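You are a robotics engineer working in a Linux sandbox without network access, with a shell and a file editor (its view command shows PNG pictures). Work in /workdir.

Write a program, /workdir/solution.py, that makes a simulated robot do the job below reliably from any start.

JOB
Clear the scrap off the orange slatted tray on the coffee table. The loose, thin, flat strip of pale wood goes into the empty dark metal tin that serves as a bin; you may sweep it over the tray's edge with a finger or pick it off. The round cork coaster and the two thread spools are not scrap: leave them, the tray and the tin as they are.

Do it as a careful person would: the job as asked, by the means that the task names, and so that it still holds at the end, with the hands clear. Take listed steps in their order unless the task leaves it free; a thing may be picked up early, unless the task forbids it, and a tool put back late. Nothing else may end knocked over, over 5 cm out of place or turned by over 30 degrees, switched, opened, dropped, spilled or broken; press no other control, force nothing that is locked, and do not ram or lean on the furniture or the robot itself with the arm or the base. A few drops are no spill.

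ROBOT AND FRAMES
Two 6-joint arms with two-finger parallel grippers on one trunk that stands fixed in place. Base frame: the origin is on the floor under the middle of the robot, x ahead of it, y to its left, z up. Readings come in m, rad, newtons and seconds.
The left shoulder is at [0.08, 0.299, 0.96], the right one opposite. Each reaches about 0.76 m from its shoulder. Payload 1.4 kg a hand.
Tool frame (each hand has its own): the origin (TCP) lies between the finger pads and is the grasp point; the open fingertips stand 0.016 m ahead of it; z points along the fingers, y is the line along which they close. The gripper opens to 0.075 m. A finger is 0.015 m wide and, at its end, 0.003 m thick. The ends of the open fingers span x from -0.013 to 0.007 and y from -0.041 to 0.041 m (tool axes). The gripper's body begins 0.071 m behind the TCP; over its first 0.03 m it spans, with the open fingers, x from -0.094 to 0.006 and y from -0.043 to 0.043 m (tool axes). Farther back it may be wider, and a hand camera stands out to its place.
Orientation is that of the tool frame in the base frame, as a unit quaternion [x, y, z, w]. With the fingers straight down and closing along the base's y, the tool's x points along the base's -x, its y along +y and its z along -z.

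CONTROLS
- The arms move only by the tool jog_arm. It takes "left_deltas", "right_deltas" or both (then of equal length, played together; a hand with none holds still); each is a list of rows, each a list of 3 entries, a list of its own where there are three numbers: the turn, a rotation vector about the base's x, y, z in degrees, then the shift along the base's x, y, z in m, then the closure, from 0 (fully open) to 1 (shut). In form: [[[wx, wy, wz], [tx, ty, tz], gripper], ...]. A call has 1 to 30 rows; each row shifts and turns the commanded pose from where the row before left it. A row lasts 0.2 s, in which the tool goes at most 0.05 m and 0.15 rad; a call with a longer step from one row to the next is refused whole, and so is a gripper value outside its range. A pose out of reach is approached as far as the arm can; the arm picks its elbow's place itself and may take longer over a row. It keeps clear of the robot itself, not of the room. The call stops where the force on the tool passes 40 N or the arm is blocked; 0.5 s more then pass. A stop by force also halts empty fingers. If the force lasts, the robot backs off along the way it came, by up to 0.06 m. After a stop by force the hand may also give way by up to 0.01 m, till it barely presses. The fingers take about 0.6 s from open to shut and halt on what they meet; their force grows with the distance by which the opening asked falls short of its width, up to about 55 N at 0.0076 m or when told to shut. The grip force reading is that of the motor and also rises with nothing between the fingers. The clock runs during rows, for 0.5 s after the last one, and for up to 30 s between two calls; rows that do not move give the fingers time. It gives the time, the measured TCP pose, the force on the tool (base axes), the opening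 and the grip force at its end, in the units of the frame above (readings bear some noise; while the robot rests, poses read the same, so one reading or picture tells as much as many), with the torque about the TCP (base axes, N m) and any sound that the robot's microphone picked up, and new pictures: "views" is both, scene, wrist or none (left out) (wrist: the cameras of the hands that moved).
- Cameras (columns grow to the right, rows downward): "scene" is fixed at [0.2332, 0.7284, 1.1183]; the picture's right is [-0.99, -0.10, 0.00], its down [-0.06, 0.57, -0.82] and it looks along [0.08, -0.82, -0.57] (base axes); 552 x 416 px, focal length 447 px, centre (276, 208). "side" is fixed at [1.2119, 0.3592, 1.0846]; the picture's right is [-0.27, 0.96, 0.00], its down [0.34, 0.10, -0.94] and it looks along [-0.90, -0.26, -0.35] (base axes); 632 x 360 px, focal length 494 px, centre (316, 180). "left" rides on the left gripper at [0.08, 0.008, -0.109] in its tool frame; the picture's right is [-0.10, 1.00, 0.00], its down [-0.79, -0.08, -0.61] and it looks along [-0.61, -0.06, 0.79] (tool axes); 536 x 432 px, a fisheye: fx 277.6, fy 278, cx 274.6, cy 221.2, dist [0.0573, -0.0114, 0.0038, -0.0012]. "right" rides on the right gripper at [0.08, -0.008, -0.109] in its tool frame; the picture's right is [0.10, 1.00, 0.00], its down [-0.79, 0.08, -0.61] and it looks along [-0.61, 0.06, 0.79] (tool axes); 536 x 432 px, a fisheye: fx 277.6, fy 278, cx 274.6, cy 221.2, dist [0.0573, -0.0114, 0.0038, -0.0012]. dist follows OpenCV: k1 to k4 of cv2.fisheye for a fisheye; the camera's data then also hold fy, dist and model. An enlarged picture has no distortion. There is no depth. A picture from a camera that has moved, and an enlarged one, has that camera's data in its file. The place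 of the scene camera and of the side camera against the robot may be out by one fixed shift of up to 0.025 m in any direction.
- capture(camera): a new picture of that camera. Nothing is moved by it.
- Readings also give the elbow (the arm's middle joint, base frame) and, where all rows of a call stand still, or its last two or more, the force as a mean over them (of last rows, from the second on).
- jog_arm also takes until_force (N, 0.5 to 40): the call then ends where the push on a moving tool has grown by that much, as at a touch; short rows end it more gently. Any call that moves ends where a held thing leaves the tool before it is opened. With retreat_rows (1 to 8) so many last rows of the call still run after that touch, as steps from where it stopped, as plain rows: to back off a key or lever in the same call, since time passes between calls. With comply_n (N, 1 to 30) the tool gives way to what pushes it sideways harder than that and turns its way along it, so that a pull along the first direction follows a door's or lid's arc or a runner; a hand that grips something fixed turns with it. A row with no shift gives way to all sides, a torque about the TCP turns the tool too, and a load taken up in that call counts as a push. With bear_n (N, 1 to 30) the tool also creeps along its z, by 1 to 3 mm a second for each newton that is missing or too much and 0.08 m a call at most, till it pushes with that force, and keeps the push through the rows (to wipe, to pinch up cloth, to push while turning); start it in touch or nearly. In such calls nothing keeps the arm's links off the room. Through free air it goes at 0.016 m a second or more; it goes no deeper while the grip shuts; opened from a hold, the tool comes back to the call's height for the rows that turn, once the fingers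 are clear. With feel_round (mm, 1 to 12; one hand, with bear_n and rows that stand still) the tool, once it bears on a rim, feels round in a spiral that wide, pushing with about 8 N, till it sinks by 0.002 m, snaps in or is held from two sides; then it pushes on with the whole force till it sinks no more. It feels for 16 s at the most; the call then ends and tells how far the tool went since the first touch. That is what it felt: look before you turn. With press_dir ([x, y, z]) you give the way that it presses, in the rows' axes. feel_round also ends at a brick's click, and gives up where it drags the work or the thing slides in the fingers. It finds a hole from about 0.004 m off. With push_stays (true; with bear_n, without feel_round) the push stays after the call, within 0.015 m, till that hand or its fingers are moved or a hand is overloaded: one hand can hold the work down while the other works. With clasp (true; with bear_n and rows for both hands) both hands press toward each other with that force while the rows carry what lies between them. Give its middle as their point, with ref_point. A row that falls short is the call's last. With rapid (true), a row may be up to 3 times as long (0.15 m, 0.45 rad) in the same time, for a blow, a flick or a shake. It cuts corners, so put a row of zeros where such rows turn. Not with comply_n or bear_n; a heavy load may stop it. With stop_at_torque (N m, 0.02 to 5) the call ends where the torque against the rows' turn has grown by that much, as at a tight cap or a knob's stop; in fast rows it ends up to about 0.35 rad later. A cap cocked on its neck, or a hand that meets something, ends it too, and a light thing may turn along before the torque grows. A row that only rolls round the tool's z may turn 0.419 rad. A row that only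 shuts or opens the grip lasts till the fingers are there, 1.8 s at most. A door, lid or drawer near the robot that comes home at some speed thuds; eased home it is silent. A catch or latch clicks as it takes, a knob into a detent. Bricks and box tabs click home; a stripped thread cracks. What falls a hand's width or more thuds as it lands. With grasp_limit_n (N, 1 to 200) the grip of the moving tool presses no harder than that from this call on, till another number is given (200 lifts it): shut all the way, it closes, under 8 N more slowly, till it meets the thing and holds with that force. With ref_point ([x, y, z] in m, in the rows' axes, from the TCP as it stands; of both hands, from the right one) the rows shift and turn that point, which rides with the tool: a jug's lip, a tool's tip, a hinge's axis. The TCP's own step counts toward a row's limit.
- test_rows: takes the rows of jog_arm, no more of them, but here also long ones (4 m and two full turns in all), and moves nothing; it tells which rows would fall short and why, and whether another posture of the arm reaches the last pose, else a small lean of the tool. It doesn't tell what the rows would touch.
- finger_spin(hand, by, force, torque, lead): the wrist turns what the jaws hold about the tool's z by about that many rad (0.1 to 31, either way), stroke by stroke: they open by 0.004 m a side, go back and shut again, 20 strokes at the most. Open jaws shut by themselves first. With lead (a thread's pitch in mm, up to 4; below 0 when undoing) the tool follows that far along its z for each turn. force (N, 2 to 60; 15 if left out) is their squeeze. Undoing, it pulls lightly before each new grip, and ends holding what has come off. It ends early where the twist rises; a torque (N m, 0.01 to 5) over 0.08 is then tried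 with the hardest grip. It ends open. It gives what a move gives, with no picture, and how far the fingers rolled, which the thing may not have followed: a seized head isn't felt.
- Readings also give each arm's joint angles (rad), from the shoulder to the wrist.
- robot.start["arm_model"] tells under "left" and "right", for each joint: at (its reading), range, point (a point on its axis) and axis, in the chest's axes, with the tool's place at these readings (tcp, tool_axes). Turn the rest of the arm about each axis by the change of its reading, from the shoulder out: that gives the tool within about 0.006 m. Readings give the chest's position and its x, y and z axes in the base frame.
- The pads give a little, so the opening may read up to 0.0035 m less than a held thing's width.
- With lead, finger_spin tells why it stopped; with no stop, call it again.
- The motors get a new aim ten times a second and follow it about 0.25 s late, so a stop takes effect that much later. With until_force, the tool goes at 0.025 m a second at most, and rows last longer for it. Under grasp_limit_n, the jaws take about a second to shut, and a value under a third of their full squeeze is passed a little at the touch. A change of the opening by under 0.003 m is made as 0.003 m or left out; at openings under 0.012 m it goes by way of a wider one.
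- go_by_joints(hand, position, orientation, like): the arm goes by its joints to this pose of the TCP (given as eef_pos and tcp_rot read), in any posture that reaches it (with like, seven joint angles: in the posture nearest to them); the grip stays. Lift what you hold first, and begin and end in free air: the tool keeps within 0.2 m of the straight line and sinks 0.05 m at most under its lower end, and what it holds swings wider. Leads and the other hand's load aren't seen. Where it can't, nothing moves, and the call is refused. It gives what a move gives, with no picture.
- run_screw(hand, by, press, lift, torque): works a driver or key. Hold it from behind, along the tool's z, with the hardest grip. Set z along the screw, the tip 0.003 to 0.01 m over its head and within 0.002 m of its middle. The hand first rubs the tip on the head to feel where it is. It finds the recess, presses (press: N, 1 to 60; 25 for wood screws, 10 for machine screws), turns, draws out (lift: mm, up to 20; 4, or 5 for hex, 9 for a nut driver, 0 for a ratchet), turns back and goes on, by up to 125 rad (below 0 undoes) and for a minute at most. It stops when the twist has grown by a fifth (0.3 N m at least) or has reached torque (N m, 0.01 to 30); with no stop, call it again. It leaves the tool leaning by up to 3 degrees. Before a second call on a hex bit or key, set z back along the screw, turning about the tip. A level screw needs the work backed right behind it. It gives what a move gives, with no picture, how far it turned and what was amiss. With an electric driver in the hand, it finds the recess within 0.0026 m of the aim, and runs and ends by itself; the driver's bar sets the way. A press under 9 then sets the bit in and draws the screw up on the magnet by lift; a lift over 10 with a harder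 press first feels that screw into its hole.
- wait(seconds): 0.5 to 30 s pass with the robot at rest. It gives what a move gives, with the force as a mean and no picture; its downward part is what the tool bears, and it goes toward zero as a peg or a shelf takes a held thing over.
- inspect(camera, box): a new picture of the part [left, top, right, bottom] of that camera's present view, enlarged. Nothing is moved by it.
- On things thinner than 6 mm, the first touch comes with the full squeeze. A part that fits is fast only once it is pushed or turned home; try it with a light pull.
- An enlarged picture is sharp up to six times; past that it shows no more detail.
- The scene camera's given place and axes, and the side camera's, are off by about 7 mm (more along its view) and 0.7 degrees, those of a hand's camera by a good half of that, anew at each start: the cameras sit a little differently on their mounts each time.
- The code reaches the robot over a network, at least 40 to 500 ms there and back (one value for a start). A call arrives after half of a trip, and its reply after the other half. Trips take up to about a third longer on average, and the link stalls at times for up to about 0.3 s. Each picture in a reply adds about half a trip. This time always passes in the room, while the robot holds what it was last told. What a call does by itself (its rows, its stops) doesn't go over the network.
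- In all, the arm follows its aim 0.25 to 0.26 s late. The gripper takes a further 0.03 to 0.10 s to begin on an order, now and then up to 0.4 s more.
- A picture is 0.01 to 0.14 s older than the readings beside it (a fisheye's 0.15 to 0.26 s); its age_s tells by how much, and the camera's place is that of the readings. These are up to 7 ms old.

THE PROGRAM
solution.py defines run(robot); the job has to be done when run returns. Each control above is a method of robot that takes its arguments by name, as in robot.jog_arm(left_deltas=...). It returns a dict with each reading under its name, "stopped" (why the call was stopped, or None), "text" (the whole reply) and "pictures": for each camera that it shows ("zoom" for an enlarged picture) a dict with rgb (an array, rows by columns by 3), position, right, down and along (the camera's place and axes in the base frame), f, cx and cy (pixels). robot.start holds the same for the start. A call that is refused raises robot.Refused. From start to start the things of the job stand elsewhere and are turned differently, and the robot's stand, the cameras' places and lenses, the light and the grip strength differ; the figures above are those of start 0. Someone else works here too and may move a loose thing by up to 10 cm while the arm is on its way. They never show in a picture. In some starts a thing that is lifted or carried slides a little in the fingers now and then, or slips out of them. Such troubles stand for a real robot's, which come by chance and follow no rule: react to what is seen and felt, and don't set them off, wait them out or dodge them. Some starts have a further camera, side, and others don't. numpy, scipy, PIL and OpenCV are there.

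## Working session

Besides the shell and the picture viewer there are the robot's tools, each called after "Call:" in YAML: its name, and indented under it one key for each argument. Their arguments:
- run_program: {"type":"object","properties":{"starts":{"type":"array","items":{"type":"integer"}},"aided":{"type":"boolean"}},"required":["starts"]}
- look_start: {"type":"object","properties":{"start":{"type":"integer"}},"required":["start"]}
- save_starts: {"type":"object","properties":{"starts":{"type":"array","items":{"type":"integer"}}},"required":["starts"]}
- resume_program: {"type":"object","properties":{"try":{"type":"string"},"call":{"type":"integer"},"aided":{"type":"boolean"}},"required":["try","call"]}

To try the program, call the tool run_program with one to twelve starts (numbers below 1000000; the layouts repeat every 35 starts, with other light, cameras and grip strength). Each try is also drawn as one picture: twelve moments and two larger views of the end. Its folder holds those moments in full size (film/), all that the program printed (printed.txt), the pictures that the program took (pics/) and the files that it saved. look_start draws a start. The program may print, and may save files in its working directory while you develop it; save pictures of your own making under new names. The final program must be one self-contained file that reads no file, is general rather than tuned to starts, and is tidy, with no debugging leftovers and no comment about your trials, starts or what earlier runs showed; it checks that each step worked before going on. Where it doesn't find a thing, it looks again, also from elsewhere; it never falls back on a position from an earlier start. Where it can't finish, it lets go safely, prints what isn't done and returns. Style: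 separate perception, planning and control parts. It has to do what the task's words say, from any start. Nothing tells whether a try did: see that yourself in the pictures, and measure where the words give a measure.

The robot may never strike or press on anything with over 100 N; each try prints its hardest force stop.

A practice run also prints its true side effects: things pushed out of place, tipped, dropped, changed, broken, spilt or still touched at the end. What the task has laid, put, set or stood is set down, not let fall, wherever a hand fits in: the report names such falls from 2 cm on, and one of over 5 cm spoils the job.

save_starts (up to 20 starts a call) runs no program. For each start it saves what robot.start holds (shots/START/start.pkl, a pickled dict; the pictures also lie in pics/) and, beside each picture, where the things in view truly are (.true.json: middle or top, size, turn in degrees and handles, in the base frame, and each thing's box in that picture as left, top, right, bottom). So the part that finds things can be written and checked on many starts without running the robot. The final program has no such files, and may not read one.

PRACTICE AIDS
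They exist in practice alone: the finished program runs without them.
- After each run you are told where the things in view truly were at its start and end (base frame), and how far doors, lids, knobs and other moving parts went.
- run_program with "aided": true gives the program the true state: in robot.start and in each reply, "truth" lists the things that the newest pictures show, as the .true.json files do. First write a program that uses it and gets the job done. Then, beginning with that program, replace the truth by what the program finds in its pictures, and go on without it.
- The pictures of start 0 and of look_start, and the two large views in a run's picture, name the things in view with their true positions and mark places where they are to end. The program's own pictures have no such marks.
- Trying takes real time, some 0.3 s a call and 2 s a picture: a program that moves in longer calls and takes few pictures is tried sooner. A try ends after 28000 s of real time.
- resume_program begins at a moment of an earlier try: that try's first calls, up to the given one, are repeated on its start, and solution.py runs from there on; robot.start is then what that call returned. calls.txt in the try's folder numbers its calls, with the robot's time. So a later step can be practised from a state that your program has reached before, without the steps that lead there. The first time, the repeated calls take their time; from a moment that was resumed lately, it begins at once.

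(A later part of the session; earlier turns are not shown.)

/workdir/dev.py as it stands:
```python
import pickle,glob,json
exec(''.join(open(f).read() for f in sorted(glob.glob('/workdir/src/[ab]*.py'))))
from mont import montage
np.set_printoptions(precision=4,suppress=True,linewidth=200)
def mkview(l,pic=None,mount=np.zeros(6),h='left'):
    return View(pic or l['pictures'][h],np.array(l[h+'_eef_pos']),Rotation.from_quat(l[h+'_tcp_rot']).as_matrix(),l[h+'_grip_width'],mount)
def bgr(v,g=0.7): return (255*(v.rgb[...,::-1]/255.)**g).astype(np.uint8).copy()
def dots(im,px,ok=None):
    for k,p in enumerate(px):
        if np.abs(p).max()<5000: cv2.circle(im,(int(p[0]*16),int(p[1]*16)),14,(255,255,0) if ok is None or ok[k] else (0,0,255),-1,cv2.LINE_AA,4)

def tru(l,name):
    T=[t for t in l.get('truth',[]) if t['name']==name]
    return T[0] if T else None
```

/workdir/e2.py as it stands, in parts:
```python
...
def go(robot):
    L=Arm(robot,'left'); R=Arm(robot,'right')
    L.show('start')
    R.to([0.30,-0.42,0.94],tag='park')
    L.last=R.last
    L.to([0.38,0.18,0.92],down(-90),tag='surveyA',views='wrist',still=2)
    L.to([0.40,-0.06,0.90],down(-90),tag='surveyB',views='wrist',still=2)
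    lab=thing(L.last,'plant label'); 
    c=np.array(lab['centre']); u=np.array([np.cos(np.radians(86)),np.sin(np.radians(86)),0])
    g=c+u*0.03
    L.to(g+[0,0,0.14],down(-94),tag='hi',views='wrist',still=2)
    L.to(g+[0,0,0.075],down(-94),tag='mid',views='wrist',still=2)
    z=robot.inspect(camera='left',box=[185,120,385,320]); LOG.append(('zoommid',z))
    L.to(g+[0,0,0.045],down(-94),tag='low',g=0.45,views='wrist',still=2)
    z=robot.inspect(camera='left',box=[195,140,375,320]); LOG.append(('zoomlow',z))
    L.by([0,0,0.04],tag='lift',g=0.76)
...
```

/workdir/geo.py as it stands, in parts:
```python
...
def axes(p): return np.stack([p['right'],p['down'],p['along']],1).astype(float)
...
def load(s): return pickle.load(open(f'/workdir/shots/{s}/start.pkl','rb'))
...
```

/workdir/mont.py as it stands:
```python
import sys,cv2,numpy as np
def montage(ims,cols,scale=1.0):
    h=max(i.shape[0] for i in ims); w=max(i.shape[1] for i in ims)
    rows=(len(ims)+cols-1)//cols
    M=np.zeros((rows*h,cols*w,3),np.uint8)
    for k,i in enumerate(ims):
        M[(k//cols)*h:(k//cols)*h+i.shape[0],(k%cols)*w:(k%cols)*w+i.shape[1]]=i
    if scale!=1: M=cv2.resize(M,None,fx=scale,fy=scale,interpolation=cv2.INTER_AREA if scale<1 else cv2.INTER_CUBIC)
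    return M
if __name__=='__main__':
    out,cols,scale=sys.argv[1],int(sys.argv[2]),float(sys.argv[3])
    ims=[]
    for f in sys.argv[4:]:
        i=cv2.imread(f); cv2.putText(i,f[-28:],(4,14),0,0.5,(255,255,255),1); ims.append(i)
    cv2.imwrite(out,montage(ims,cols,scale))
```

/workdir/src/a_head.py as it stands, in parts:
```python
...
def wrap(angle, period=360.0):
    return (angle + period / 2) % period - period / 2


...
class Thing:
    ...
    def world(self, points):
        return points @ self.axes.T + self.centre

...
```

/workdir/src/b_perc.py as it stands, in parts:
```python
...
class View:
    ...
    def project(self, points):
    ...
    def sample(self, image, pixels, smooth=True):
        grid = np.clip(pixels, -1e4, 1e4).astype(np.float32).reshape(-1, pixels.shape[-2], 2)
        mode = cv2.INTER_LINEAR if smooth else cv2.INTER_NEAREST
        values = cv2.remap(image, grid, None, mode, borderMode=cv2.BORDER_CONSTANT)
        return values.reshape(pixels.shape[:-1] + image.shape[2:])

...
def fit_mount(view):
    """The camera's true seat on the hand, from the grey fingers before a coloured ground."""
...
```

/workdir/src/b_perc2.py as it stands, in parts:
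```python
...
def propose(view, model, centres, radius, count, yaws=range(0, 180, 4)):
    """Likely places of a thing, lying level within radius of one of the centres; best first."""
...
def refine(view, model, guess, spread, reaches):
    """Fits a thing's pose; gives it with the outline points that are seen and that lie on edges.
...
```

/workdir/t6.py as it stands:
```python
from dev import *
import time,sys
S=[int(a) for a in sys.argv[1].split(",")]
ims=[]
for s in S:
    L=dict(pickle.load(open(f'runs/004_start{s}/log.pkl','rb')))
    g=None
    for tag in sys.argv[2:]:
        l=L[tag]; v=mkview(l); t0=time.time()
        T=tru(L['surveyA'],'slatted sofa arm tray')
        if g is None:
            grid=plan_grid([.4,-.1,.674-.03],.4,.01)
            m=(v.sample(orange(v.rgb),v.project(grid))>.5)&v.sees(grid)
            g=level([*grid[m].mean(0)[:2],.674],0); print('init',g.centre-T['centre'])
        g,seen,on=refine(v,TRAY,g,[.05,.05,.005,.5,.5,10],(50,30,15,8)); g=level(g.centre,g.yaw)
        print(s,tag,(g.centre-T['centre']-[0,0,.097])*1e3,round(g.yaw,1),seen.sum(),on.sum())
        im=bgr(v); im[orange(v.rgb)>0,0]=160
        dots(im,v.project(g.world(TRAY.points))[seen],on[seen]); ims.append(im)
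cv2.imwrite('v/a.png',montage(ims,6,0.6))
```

View /workdir/v/a.png

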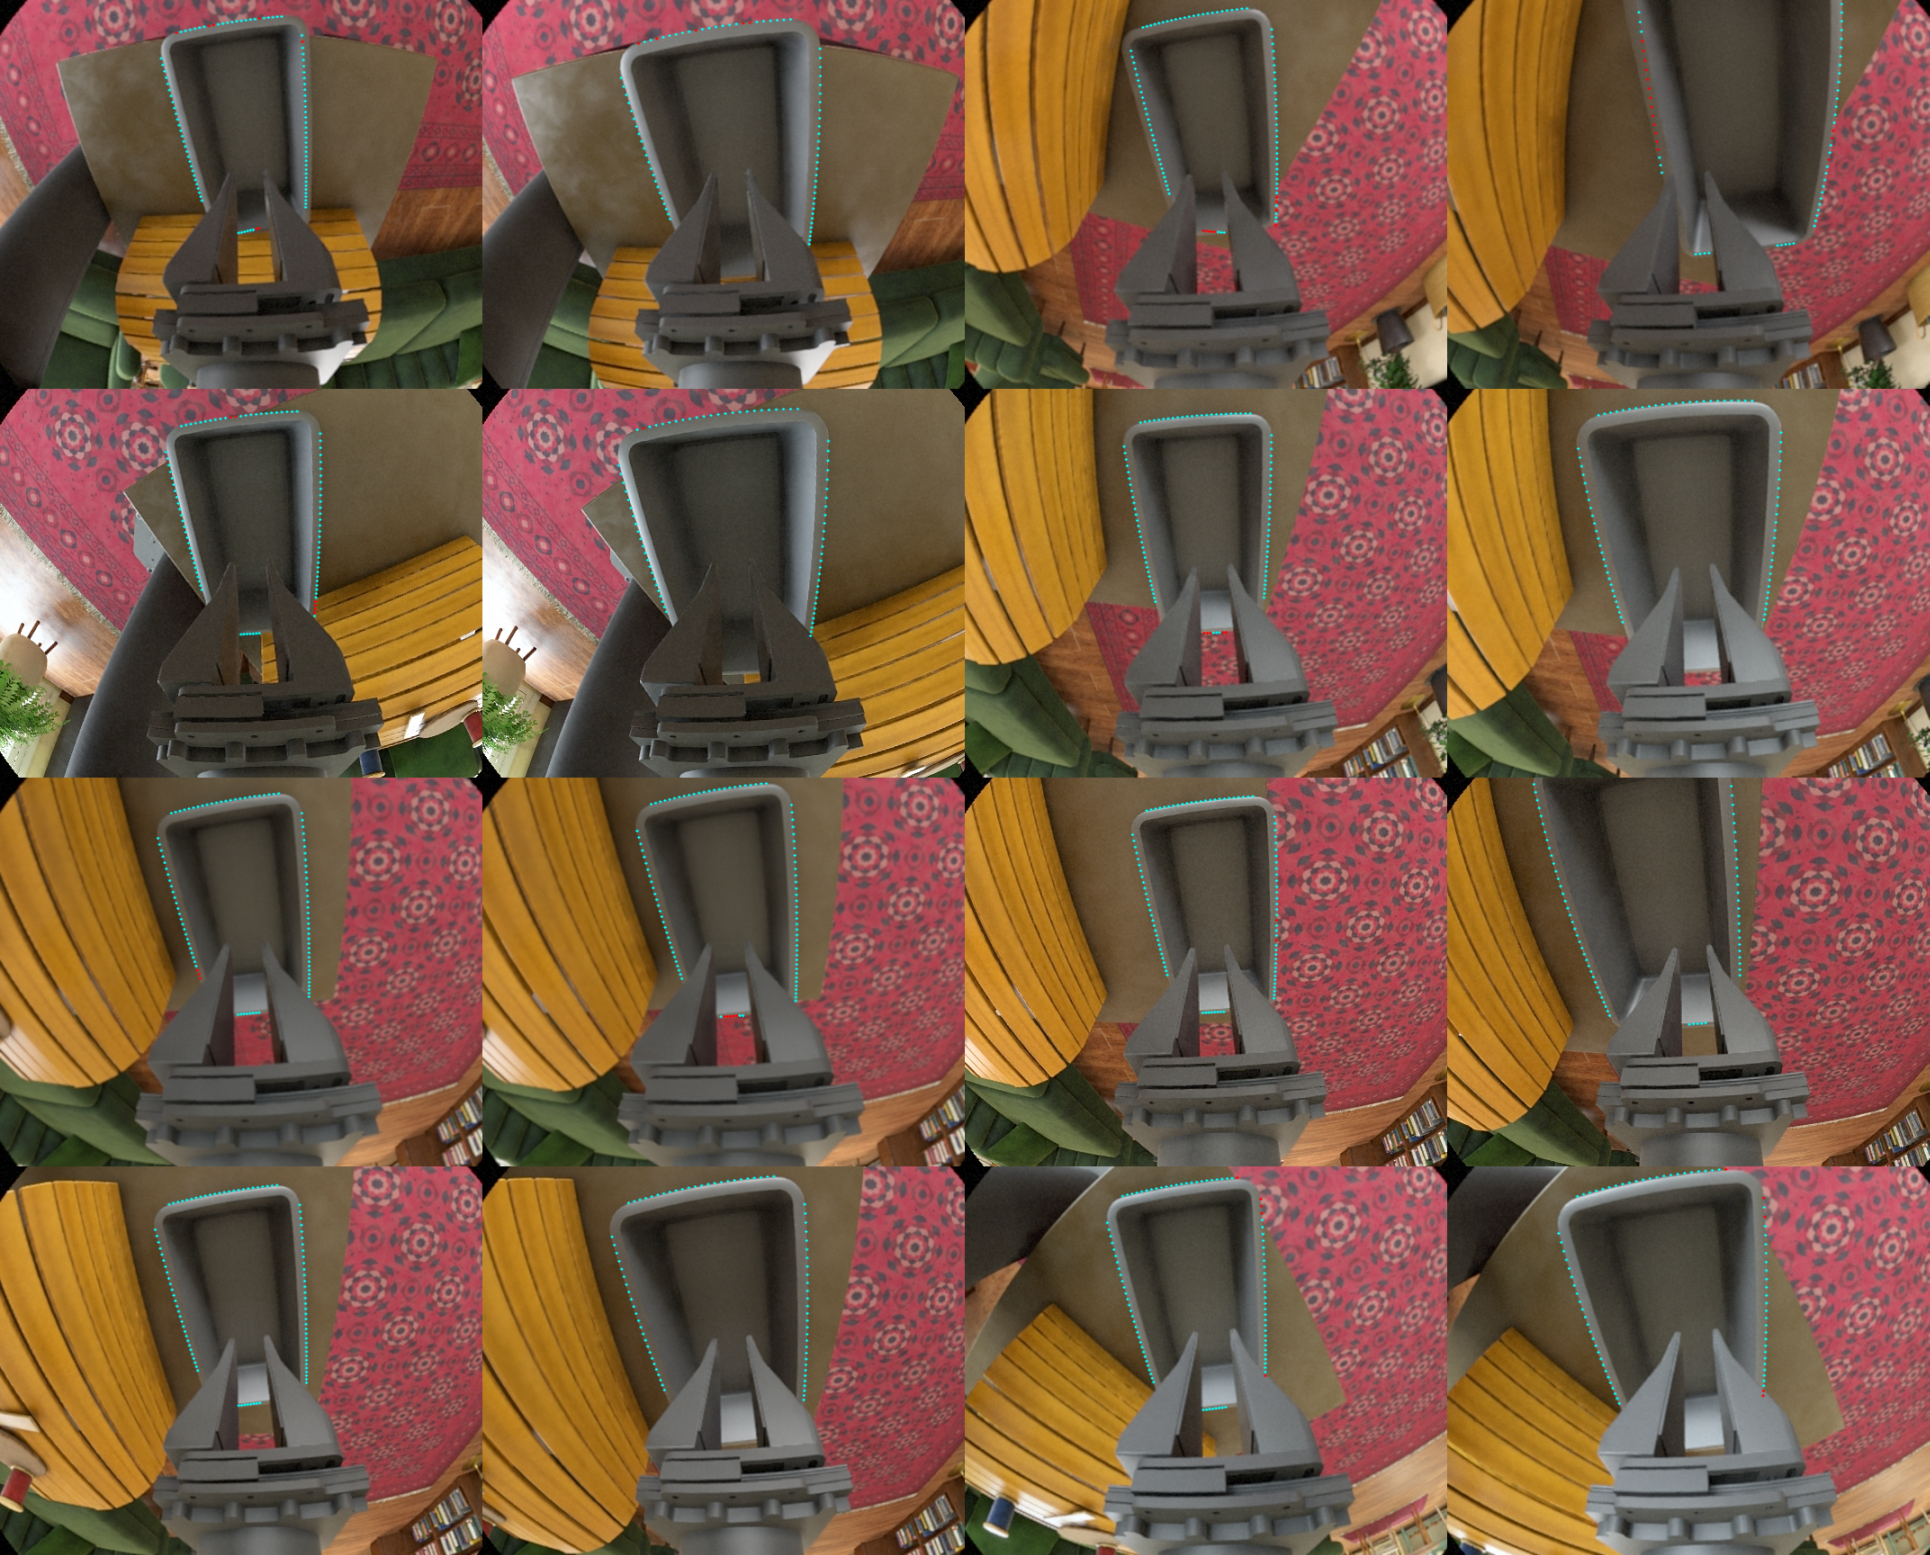

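```bash
cd /workdir; python t6.py 1,2,5,6 surveyA hi overtin2 >/dev/null
```

```text
(no output)
```

View /workdir/v/a.png

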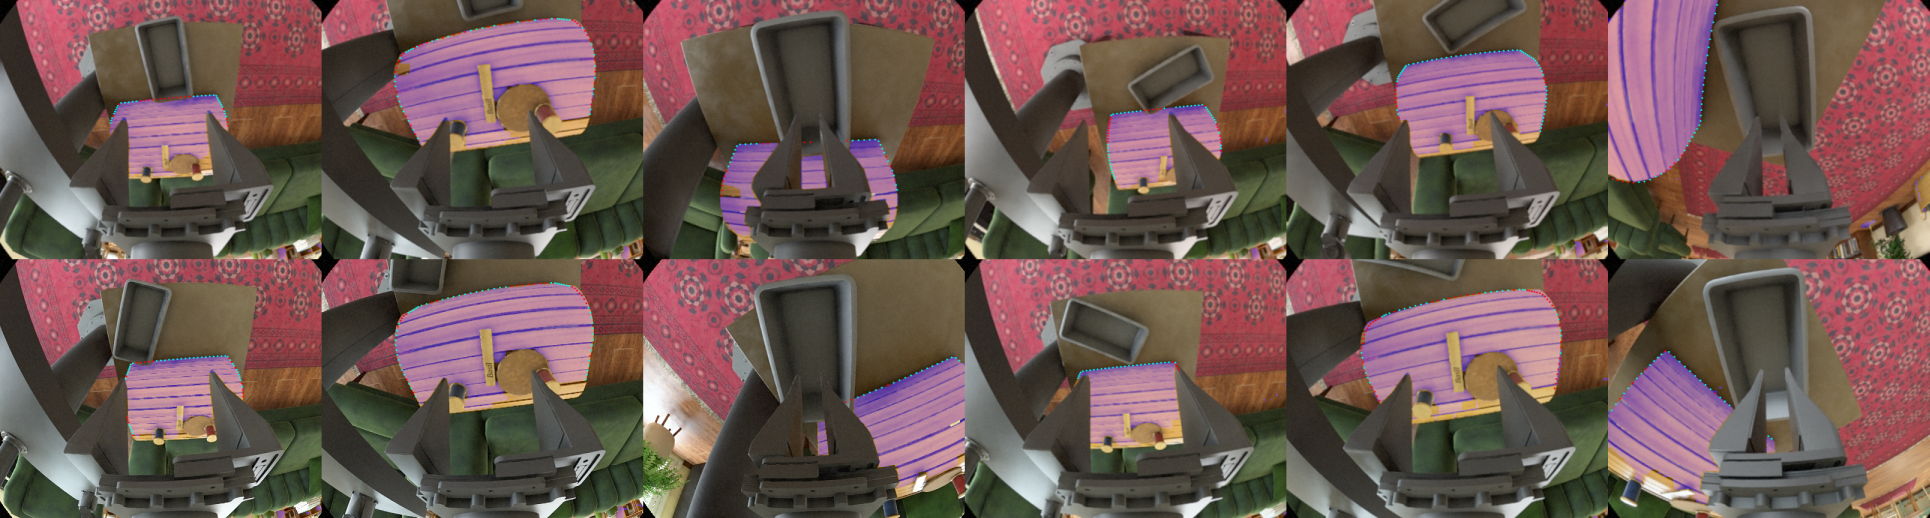

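```bash
cd /workdir; cat > t7.py <<'E'
from dev import *
import time,sys
S=[int(a) for a in sys.argv[1].split(",")]
ims=[]
for s in S:
    L=dict(pickle.load(open(f'runs/004_start{s}/log.pkl','rb')))
    T=tru(L['start'],'plant label'); tr=np.array(T['centre'])+[.012,-.033,0]
    mount,q=fit_mount(mkview(L['mid']))
    for tag in sys.argv[2:]:
        l=L[tag.replace('zoom','')]; v=mkview(l,L[tag]['pictures']['zoom'] if 'zoom' in tag else None,mount); t0=time.time()
        c=propose(v,STRIP,[tr+[0,0,dz] for dz in(-.02,0,.02)],.2,4,range(0,180,5)); t1=time.time()
        im=bgr(v); out=[]
        for sc,g in c:
            th,seen,on=refine(v,STRIP,g,[.01,.01,.015,3,3,4],(6,3,2))
            col=np.median(v.sample(v.rgb,v.project(th.world(STRIP.points*[.8,.4,0]))),0)
            out.append((on.sum(),sc,th,seen,on,col))
        print(s,tag,[(int(o[0]),int(o[3].sum()),round(float(o[1]),2),(o[5][1:]/o[5][0]).round(2).tolist()) for o in out],'%.1f'%(t1-t0))
        _,_,th,seen,on,col=max(out,key=lambda o:2*o[0]-o[3].sum())
        print('    err',((th.centre-T['centre']-[0,0,.0015])*1e3).round(1),round(wrap(th.yaw-T['yaw'],180),1),'tilt',np.degrees(th.axes[:2,2]).round(1),col)
        dots(im,v.project(th.world(STRIP.points))[seen],on[seen]); ims.append(im)
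cv2.imwrite('v/a.png',montage(ims,5,0.7))
E
python t7.py 1,3,5,33,8,14 surveyA hi mid low zoomlow
```

```text
1 surveyA [(51, 60, 0.73, [0.7599999904632568, 0.3799999952316284]), (54, 60, 0.72, [0.7599999904632568, 0.38999998569488525]), (53, 60, 0.71, [0.7599999904632568, 0.3799999952316284]), (46, 60, 0.57, [0.6100000143051147, 0.15000000596046448])] 1.2
    err [14.7 18.6 21.3] 0.3 tilt [-0.2 -0.5] [182.6855 139.2837  70.4351]
1 hi [(60, 60, 0.8, [0.75, 0.36000001430511475]), (60, 60, 0.72, [0.75, 0.36000001430511475]), (49, 60, 0.68, [0.7400000095367432, 0.3499999940395355]), (45, 60, 0.68, [0.5799999833106995, 0.17000000178813934])] 1.0
    err [ 0.7 -6.2  8.1] 1.1 tilt [-0.7 -3.2] [159.8164 119.2783  57.5889]
1 mid [(60, 60, 0.79, [0.75, 0.36000001430511475]), (47, 60, 0.73, [0.75, 0.3499999940395355]), (48, 60, 0.68, [0.6800000071525574, 0.25]), (60, 60, 0.68, [0.75, 0.36000001430511475])] 0.7
    err [-1.6 -5.9  7.6] 1.1 tilt [-1.4 -3.4] [162.7842 121.9756  58.8994]
1 low [(60, 60, 0.81, [0.7599999904632568, 0.36000001430511475]), (54, 60, 0.7, [0.7300000190734863, 0.3499999940395355]), (60, 60, 0.69, [0.7599999904632568, 0.36000001430511475]), (50, 60, 0.67, [0.6000000238418579, 0.17000000178813934])] 0.6
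    err [-2.5 -5.7  5.2] 1.2 tilt [-0.9 -2.3] [149.3574 113.7363  54.2432]
1 zoomlow [(60, 60, 0.78, [0.7599999904632568, 0.3799999952316284]), (60, 60, 0.66, [0.7599999904632568, 0.3799999952316284]), (46, 60, 0.66, [0.7200000286102295, 0.3499999940395355]), (60, 60, 0.62, [0.7599999904632568, 0.3799999952316284])] 0.6
    err [-2.8 -7.   3.1] 1.3 tilt [-1.5 -1.3] [167.5098 127.5903  63.123 ]
3 surveyA [(56, 60, 0.8, [0.7200000286102295, 0.33000001311302185]), (57, 60, 0.77, [0.7200000286102295, 0.33000001311302185]), (56, 60, 0.72, [0.7200000286102295, 0.33000001311302185]), (53, 60, 0.62, [0.7200000286102295, 0.3199999928474426])] 0.7
    err [-9.7  0.3  4.1] -1.3 tilt [2.4 4.7] [218.335  156.7168  70.9902]
3 hi [(60, 60, 0.84, [0.7099999785423279, 0.30000001192092896]), (60, 60, 0.75, [0.699999988079071, 0.30000001192092896]), (50, 60, 0.69, [0.550000011920929, 0.10999999940395355]), (49, 60, 0.68, [0.7099999785423279, 0.30000001192092896])] 0.7
    err [-2.6  3.9  6.3] -1.2 tilt [-0.3 -4.1] [175.4443 123.7754  53.3262]
3 mid [(60, 60, 0.84, [0.699999988079071, 0.30000001192092896]), (60, 60, 0.71, [0.699999988079071, 0.30000001192092896]), (60, 60, 0.71, [0.7099999785423279, 0.30000001192092896]), (49, 60, 0.7, [0.6399999856948853, 0.20999999344348907])] 0.7
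    err [-1.7  2.   3.4] -1.1 tilt [ 0.9 -2.9] [163.6045 115.3359  49.5918]
3 low [(56, 60, 0.83, [0.699999988079071, 0.30000001192092896]), (51, 60, 0.69, [0.5699999928474426, 0.12999999523162842]), (56, 60, 0.68, [0.7099999785423279, 0.28999999165534973]), (56, 60, 0.67, [0.699999988079071, 0.28999999165534973])] 0.7
    err [-1.3  2.1  3.5] -1.0 tilt [ 1.2 -2.9] [153.9766 108.3828  45.4258]
3 zoomlow [(50, 50, 0.76, [0.7099999785423279, 0.3199999928474426]), (46, 60, 0.66, [0.6800000071525574, 0.30000001192092896]), (49, 49, 0.63, [0.7200000286102295, 0.3100000023841858]), (46, 60, 0.54, [0.6899999976158142, 0.30000001192092896])] 0.7
    err [-1.6 -1.9  0.3] -1.1 tilt [ 0.6 -3.5] [179.2949 128.1328  56.9297]
5 surveyA [(57, 60, 0.8, [0.7900000214576721, 0.3799999952316284]), (56, 60, 0.76, [0.7900000214576721, 0.3799999952316284]), (57, 60, 0.74, [0.7900000214576721, 0.3799999952316284]), (57, 60, 0.64, [0.7900000214576721, 0.3799999952316284])] 0.7
    err [12.2  1.7 14.7] -0.0 tilt [-0.2  3.8] [187.584  147.9194  71.4297]
5 hi [(60, 60, 0.79, [0.7900000214576721, 0.3700000047683716]), (60, 60, 0.71, [0.7799999713897705, 0.3700000047683716]), (60, 60, 0.71, [0.7799999713897705, 0.3700000047683716]), (60, 60, 0.7, [0.7900000214576721, 0.3700000047683716])] 0.7
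    err [  3.3 -15.8   6.5] 0.5 tilt [-1.1 -0.8] [158.8696 124.8574  58.5332]
5 mid [(58, 58, 0.81, [0.7799999713897705, 0.36000001430511475]), (47, 60, 0.72, [0.6299999952316284, 0.17000000178813934]), (46, 60, 0.7, [0.6299999952316284, 0.17000000178813934]), (48, 60, 0.7, [0.6399999856948853, 0.18000000715255737])] 0.7
    err [ -1.2 -12.7   3.8] 0.5 tilt [-0.1 -1.3] [160.3555 124.5625  58.2451]
5 low [(57, 60, 0.79, [0.75, 0.3400000035762787]), (48, 60, 0.68, [0.6899999976158142, 0.3199999928474426]), (46, 60, 0.68, [0.6000000238418579, 0.07999999821186066]), (46, 60, 0.68, [0.6399999856948853, 0.15000000596046448])] 0.7
    err [ -1.9 -12.    4.5] 0.5 tilt [-2.1 -0.6] [127.0518  95.3613  42.8984]
5 zoomlow [(60, 60, 0.7, [0.7699999809265137, 0.3499999940395355]), (47, 60, 0.6, [0.7200000286102295, 0.3400000035762787]), (47, 60, 0.58, [0.699999988079071, 0.33000001311302185]), (37, 56, 0.56, [0.7200000286102295, 0.33000001311302185])] 0.7
    err [ -2.  -13.4   2.8] 0.6 tilt [-2.1  0.1] [142.7251 109.3877  50.4766]
33 surveyA [(57, 60, 0.8, [0.75, 0.3700000047683716]), (57, 60, 0.79, [0.75, 0.3700000047683716]), (56, 60, 0.71, [0.7599999904632568, 0.3700000047683716]), (47, 60, 0.63, [0.7400000095367432, 0.3700000047683716])] 0.7
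    err [12.3  6.7 33.1] 1.3 tilt [0.2 3.8] [188.1406 140.25    70.4277]
33 hi [(60, 60, 0.8, [0.7300000190734863, 0.33000001311302185]), (60, 60, 0.73, [0.7300000190734863, 0.33000001311302185]), (60, 60, 0.69, [0.7300000190734863, 0.33000001311302185]), (46, 60, 0.69, [0.6100000143051147, 0.14000000059604645])] 0.7
    err [  2.5 -20.7  12.5] 1.4 tilt [ 0.1 -1.6] [171.9468 125.9897  57.3438]
33 mid [(60, 60, 0.83, [0.7300000190734863, 0.33000001311302185]), (46, 60, 0.7, [0.7300000190734863, 0.33000001311302185]), (56, 60, 0.68, [0.7400000095367432, 0.3199999928474426]), (47, 60, 0.68, [0.7300000190734863, 0.3100000023841858])] 0.7
    err [  1.  -17.4  10. ] 1.6 tilt [-1.9 -1. ] [151.8662 110.3936  49.5469]
33 low [(59, 60, 0.78, [0.7200000286102295, 0.3199999928474426]), (49, 60, 0.68, [0.7300000190734863, 0.33000001311302185]), (59, 60, 0.64, [0.7200000286102295, 0.3100000023841858]), (44, 60, 0.63, [0.6100000143051147, 0.1599999964237213])] 0.7
    err [ -2.  -11.3   7.1] 2.0 tilt [-1.  -0.4] [140.7568 101.2046  44.5488]
33 zoomlow [(44, 60, 0.68, [0.7099999785423279, 0.30000001192092896]), (60, 60, 0.67, [0.7099999785423279, 0.3100000023841858]), (47, 60, 0.64, [0.6700000166893005, 0.28999999165534973]), (48, 60, 0.6, [0.6899999976158142, 0.28999999165534973])] 0.7
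    err [ -1.2 -14.3   5.6] 2.1 tilt [-1.6  0.7] [148.2188 105.5142  46.627 ]
8 surveyA [(58, 60, 0.77, [0.7699999809265137, 0.3700000047683716]), (58, 60, 0.76, [0.7599999904632568, 0.3700000047683716]), (53, 60, 0.73, [0.7599999904632568, 0.3700000047683716]), (40, 60, 0.67, [0.699999988079071, 0.3199999928474426])] 0.7
    err [ 1.8  1.9 19.8] -2.5 tilt [0.3 2.7] [197.3486 151.0122  73.9731]
8 hi [(60, 60, 0.78, [0.7599999904632568, 0.36000001430511475]), (60, 60, 0.75, [0.7599999904632568, 0.36000001430511475]), (60, 60, 0.69, [0.7599999904632568, 0.36000001430511475]), (60, 60, 0.69, [0.7599999904632568, 0.36000001430511475])] 0.7
    err [ -4.1 -19.3  12. ] -2.4 tilt [ 0.6 -1.5] [168.6011 128.1084  61.1611]
8 mid [(60, 60, 0.77, [0.7599999904632568, 0.3799999952316284]), (47, 60, 0.67, [0.7599999904632568, 0.3799999952316284]), (48, 60, 0.67, [0.699999988079071, 0.25999999046325684]), (49, 60, 0.65, [0.7599999904632568, 0.3700000047683716])] 0.7
    err [ -5.7 -15.9   9.7] -2.1 tilt [-1.  -0.7] [174.7324 133.0469  65.665 ]
8 low [(57, 60, 0.76, [0.7699999809265137, 0.3700000047683716]), (51, 60, 0.66, [0.7599999904632568, 0.3700000047683716]), (47, 60, 0.65, [0.7400000095367432, 0.36000001430511475]), (50, 60, 0.64, [0.6100000143051147, 0.1599999964237213])] 0.7
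    err [ -5.5 -15.6   8.6] -2.1 tilt [-0.4 -0.9] [168.3384 129.188   62.5781]
8 zoomlow [(60, 60, 0.69, [0.7599999904632568, 0.3799999952316284]), (52, 60, 0.62, [0.7599999904632568, 0.38999998569488525]), (46, 60, 0.61, [0.7300000190734863, 0.3700000047683716]), (46, 55, 0.57, [0.7599999904632568, 0.3799999952316284])] 0.7
    err [ -5.9 -17.9   4.8] -2.0 tilt [-0.4  1.1] [172.1558 131.2485  64.626 ]
14 surveyA [(56, 60, 0.76, [0.75, 0.36000001430511475]), (57, 60, 0.66, [0.75, 0.36000001430511475]), (57, 60, 0.64, [0.75, 0.36000001430511475]), (54, 60, 0.61, [0.75, 0.3700000047683716])] 0.7
    err [ 13.6 -22.1  20.6] 0.5 tilt [1.2 7.2] [198.4697 148.5508  71.7891]
14 hi [(60, 60, 0.76, [0.75, 0.3499999940395355]), (60, 60, 0.76, [0.75, 0.3499999940395355]), (60, 60, 0.72, [0.75, 0.3499999940395355]), (51, 60, 0.71, [0.7400000095367432, 0.3499999940395355])] 0.7
    err [ -7.5 -26.   10.8] 0.5 tilt [0.2 0.9] [186.5752 139.2764  66.0264]
14 mid [(53, 60, 0.71, [0.7400000095367432, 0.36000001430511475]), (60, 60, 0.69, [0.7400000095367432, 0.36000001430511475]), (47, 60, 0.68, [0.5899999737739563, 0.15000000596046448]), (45, 60, 0.67, [0.6499999761581421, 0.2199999988079071])] 0.7
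    err [ -7.7 -21.7   7.8] 0.5 tilt [-1.1  1.7] [185.7686 137.9585  66.7461]
14 low [(53, 60, 0.71, [0.7400000095367432, 0.3700000047683716]), (47, 60, 0.68, [0.699999988079071, 0.3400000035762787]), (47, 60, 0.67, [0.6000000238418579, 0.15000000596046448]), (47, 60, 0.67, [0.5799999833106995, 0.07999999821186066])] 0.7
    err [ -8.6 -23.1   5.2] 0.4 tilt [0.1 0.4] [177.2529 130.8281  64.8105]
14 zoomlow [(52, 60, 0.69, [0.7400000095367432, 0.36000001430511475]), (48, 60, 0.63, [0.7200000286102295, 0.3400000035762787]), (47, 60, 0.61, [0.6800000071525574, 0.3400000035762787]), (51, 60, 0.61, [0.7400000095367432, 0.3499999940395355])] 0.9
    err [ -9.1 -26.4   3.2] 0.3 tilt [-0.5  0. ] [166.9688 123.9521  60.481 ]
```

View /workdir/v/a.png

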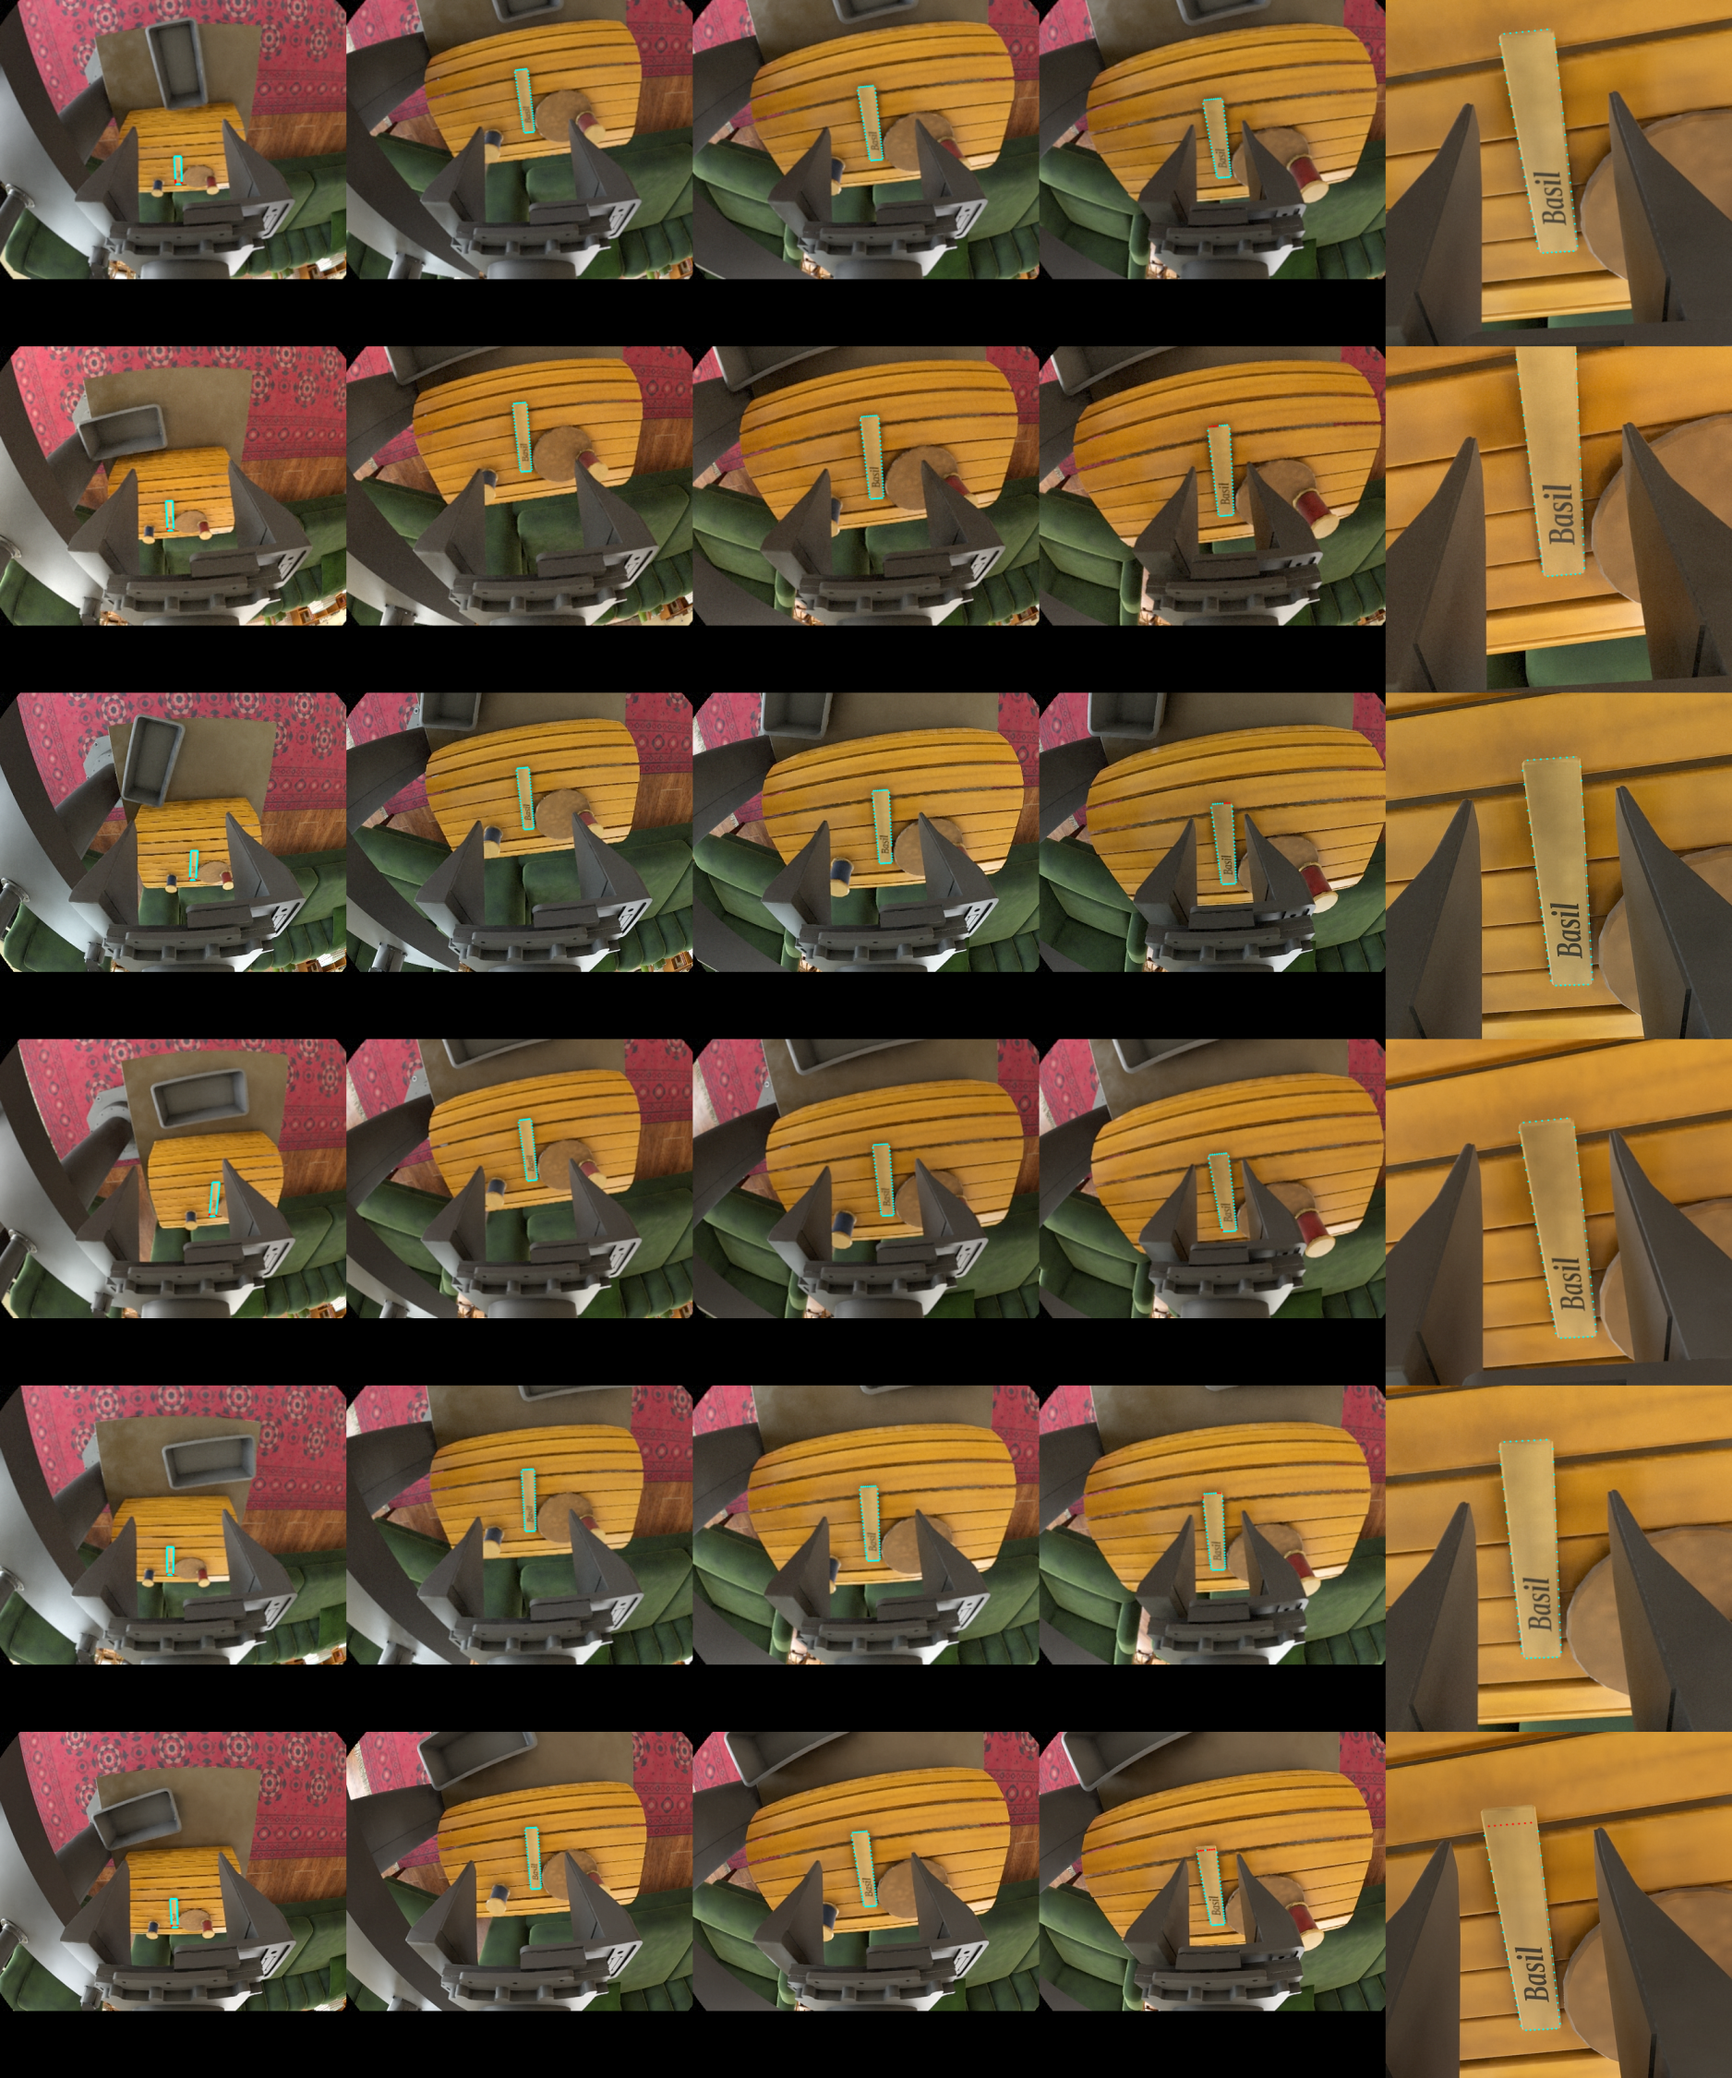

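```bash
cd /workdir; python - <<'E'
from geo import *
np.set_printoptions(precision=3,suppress=True,linewidth=200)
A=[]
for s in range(35):
    st=load(s); A.append(np.r_[st['left_eef_pos'],st['right_eef_pos'],np.abs(st['left_tcp_rot']),np.abs(st['right_tcp_rot']),st['chest position']])
A=np.array(A); print(A.min(0)); print(A.max(0)); print(st['arm_model']['left']['range']); print([k for k in st])
L=pickle.load(open('runs/003_start0/log.pkl','rb'))
for t,l in L:
    if 'left_eef_pos' in l: print(t,np.array(l['left_eef_pos']),l['left_wrist_force'],l['left_grip_width'],l['stopped'])
print(L[-3][1]['text'])
E
```

```text
[ 0.338  0.103  0.811  0.319 -0.485  0.81   0.     1.     0.     0.     0.     1.     0.     0.    -0.    -0.     0.96 ]
[ 0.443  0.324  0.914  0.414 -0.075  0.911  0.005  1.     0.004  0.007  0.003  1.     0.006  0.008  0.     0.     0.96 ]
[[-2.58309, 3.01942], [-1.53589, 2.05949], [0.0, 0.0], [0.03491, 3.05433], [-1.53589, 1.53589], [0.03491, 3.10669], [-2.05949, 2.05949]]
['stopped', 'text', 't', 'left_eef_pos', 'left_tcp_rot', 'left_wrist_force', 'left_ft_torque', 'left_grip_width', 'left_grip_force', 'left_joint angles', 'left_elbow', 'right_eef_pos', 'right_tcp_rot', 'right_wrist_force', 'right_ft_torque', 'right_grip_width', 'right_grip_force', 'right_joint angles', 'right_elbow', 'chest position', 'chest axes', 'pictures', 'arm_model']
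park [0.398 0.274 0.838] [1.0, 1.1, 0.0] 0.075 None
survey [0.378 0.18  0.857] [-1.0, 0.3, -1.2] 0.075 None
hi [ 0.394 -0.021  0.83 ] [-5.1, 4.5, -0.2] 0.075 None
still [ 0.393 -0.022  0.83 ] [0.2, -0.2, 0.2] 0.075 None
hi2 [ 0.391 -0.022  0.828] [-1.6, 1.5, 0.8] 0.075 None
mid [ 0.391 -0.024  0.758] [-1.0, 0.7, 1.2] 0.075 None
low [ 0.387 -0.021  0.713] [-2.1, 1.7, 1.1] 0.0451 None
down0 [ 0.387 -0.021  0.708] [-5.3, 6.0, 3.2] 0.0451 None
down1 [ 0.387 -0.02   0.703] [-4.2, 3.9, 1.4] 0.0451 None
down2 [ 0.388 -0.021  0.701] [-6.3, 6.7, 2.6] 0.0451 None
down3 [ 0.387 -0.021  0.696] [-3.1, 3.0, 2.5] 0.0451 None
down4 [ 0.387 -0.02   0.692] [-3.8, 4.3, 2.0] 0.0451 None
down5 [ 0.387 -0.021  0.691] [-3.3, 5.6, 2.3] 0.0451 None
down6 [ 0.388 -0.021  0.691] [-4.6, 3.6, 3.2] 0.0448 None
down7 [ 0.387 -0.021  0.691] [-4.2, 5.8, 6.3] 0.0448 None
down8 [ 0.388 -0.021  0.69 ] [-6.7, 6.3, 6.9] 0.0448 None
down9 [ 0.388 -0.021  0.69 ] [-4.7, 5.0, 8.8] 0.0448 None
down10 [ 0.388 -0.021  0.69 ] [-5.9, 5.4, 10.3] 0.0448 None
down11 [ 0.388 -0.021  0.69 ] [-6.3, 5.2, 11.8] 0.0448 None
down12 [ 0.388 -0.021  0.69 ] [-6.1, 5.1, 11.9] 0.0448 None
down13 [ 0.388 -0.021  0.689] [-6.8, 5.0, 13.7] 0.0445 None
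shut [ 0.398 -0.023  0.689] [-3.8, 3.9, 11.8] 0.0174 None
lift [ 0.386 -0.015  0.703] [0.3, -0.6, -2.1] 0.0174 None
overtin [0.279 0.228 0.748] [2.3, -1.9, -1.4] 0.0174 None
overtin2 [0.278 0.232 0.624] [-0.1, -1.1, 2.9] 0.0174 None
overtin3 [0.278 0.232 0.54 ] [-1.1, 0.2, 2.4] 0.0174 None
touch [0.276 0.233 0.501] [0.5, -1.3, 1.7] 0.0174 stopped in row 12 (left hand): the force on the tool changed by as much as was asked; the commanded pose now lies on the row's line, as far along as the tool got
open [0.272 0.234 0.502] [-0.3, -1.0, 1.2] 0.0305 None
up [0.275 0.234 0.638] [1.4, -0.5, -3.2] 0.0305 None
t: 52.3
left_eef_pos: [0.2755, 0.2334, 0.5013]
left_tcp_rot: [0.573, 0.819, -0.002, -0.004]
left_wrist_force: [0.5, -1.3, 1.7]
left_ft_torque: [0.01, 0.06, -0.03]
left_grip_width: 0.0174
left_grip_force: 16.1
left_joint angles: [0.436, 1.447, 0.0, 2.035, -0.333, 1.567, -0.787]
left_elbow: [0.3159, 0.1812, 0.992]
right_eef_pos: [0.3186, -0.4192, 0.9203]
right_tcp_rot: [-0.001, 1.0, -0.002, 0.001]
right_wrist_force: [0.4, -0.4, -1.0]
right_ft_torque: [-0.01, 0.0, -0.02]
right_grip_width: 0.075
right_grip_force: 0.0
right_joint angles: [-0.374, 0.225, 0.0, 1.813, 1.101, 1.573, -0.377]
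right_elbow: [0.1329, -0.329, 1.2169]
left joints allow a turn about the tool's z of: [1.222, -3.142]
chest position: [-0.0, -0.0, 0.9602]
chest axes: [[1.0, 0.0, 0.0], [0.0, 1.0, 0.0], [0.0, 0.0, 1.0]]
stopped in row 12 (left hand): the force on the tool changed by as much as was asked; the commanded pose now lies on the row's line, as far along as the tool got
```

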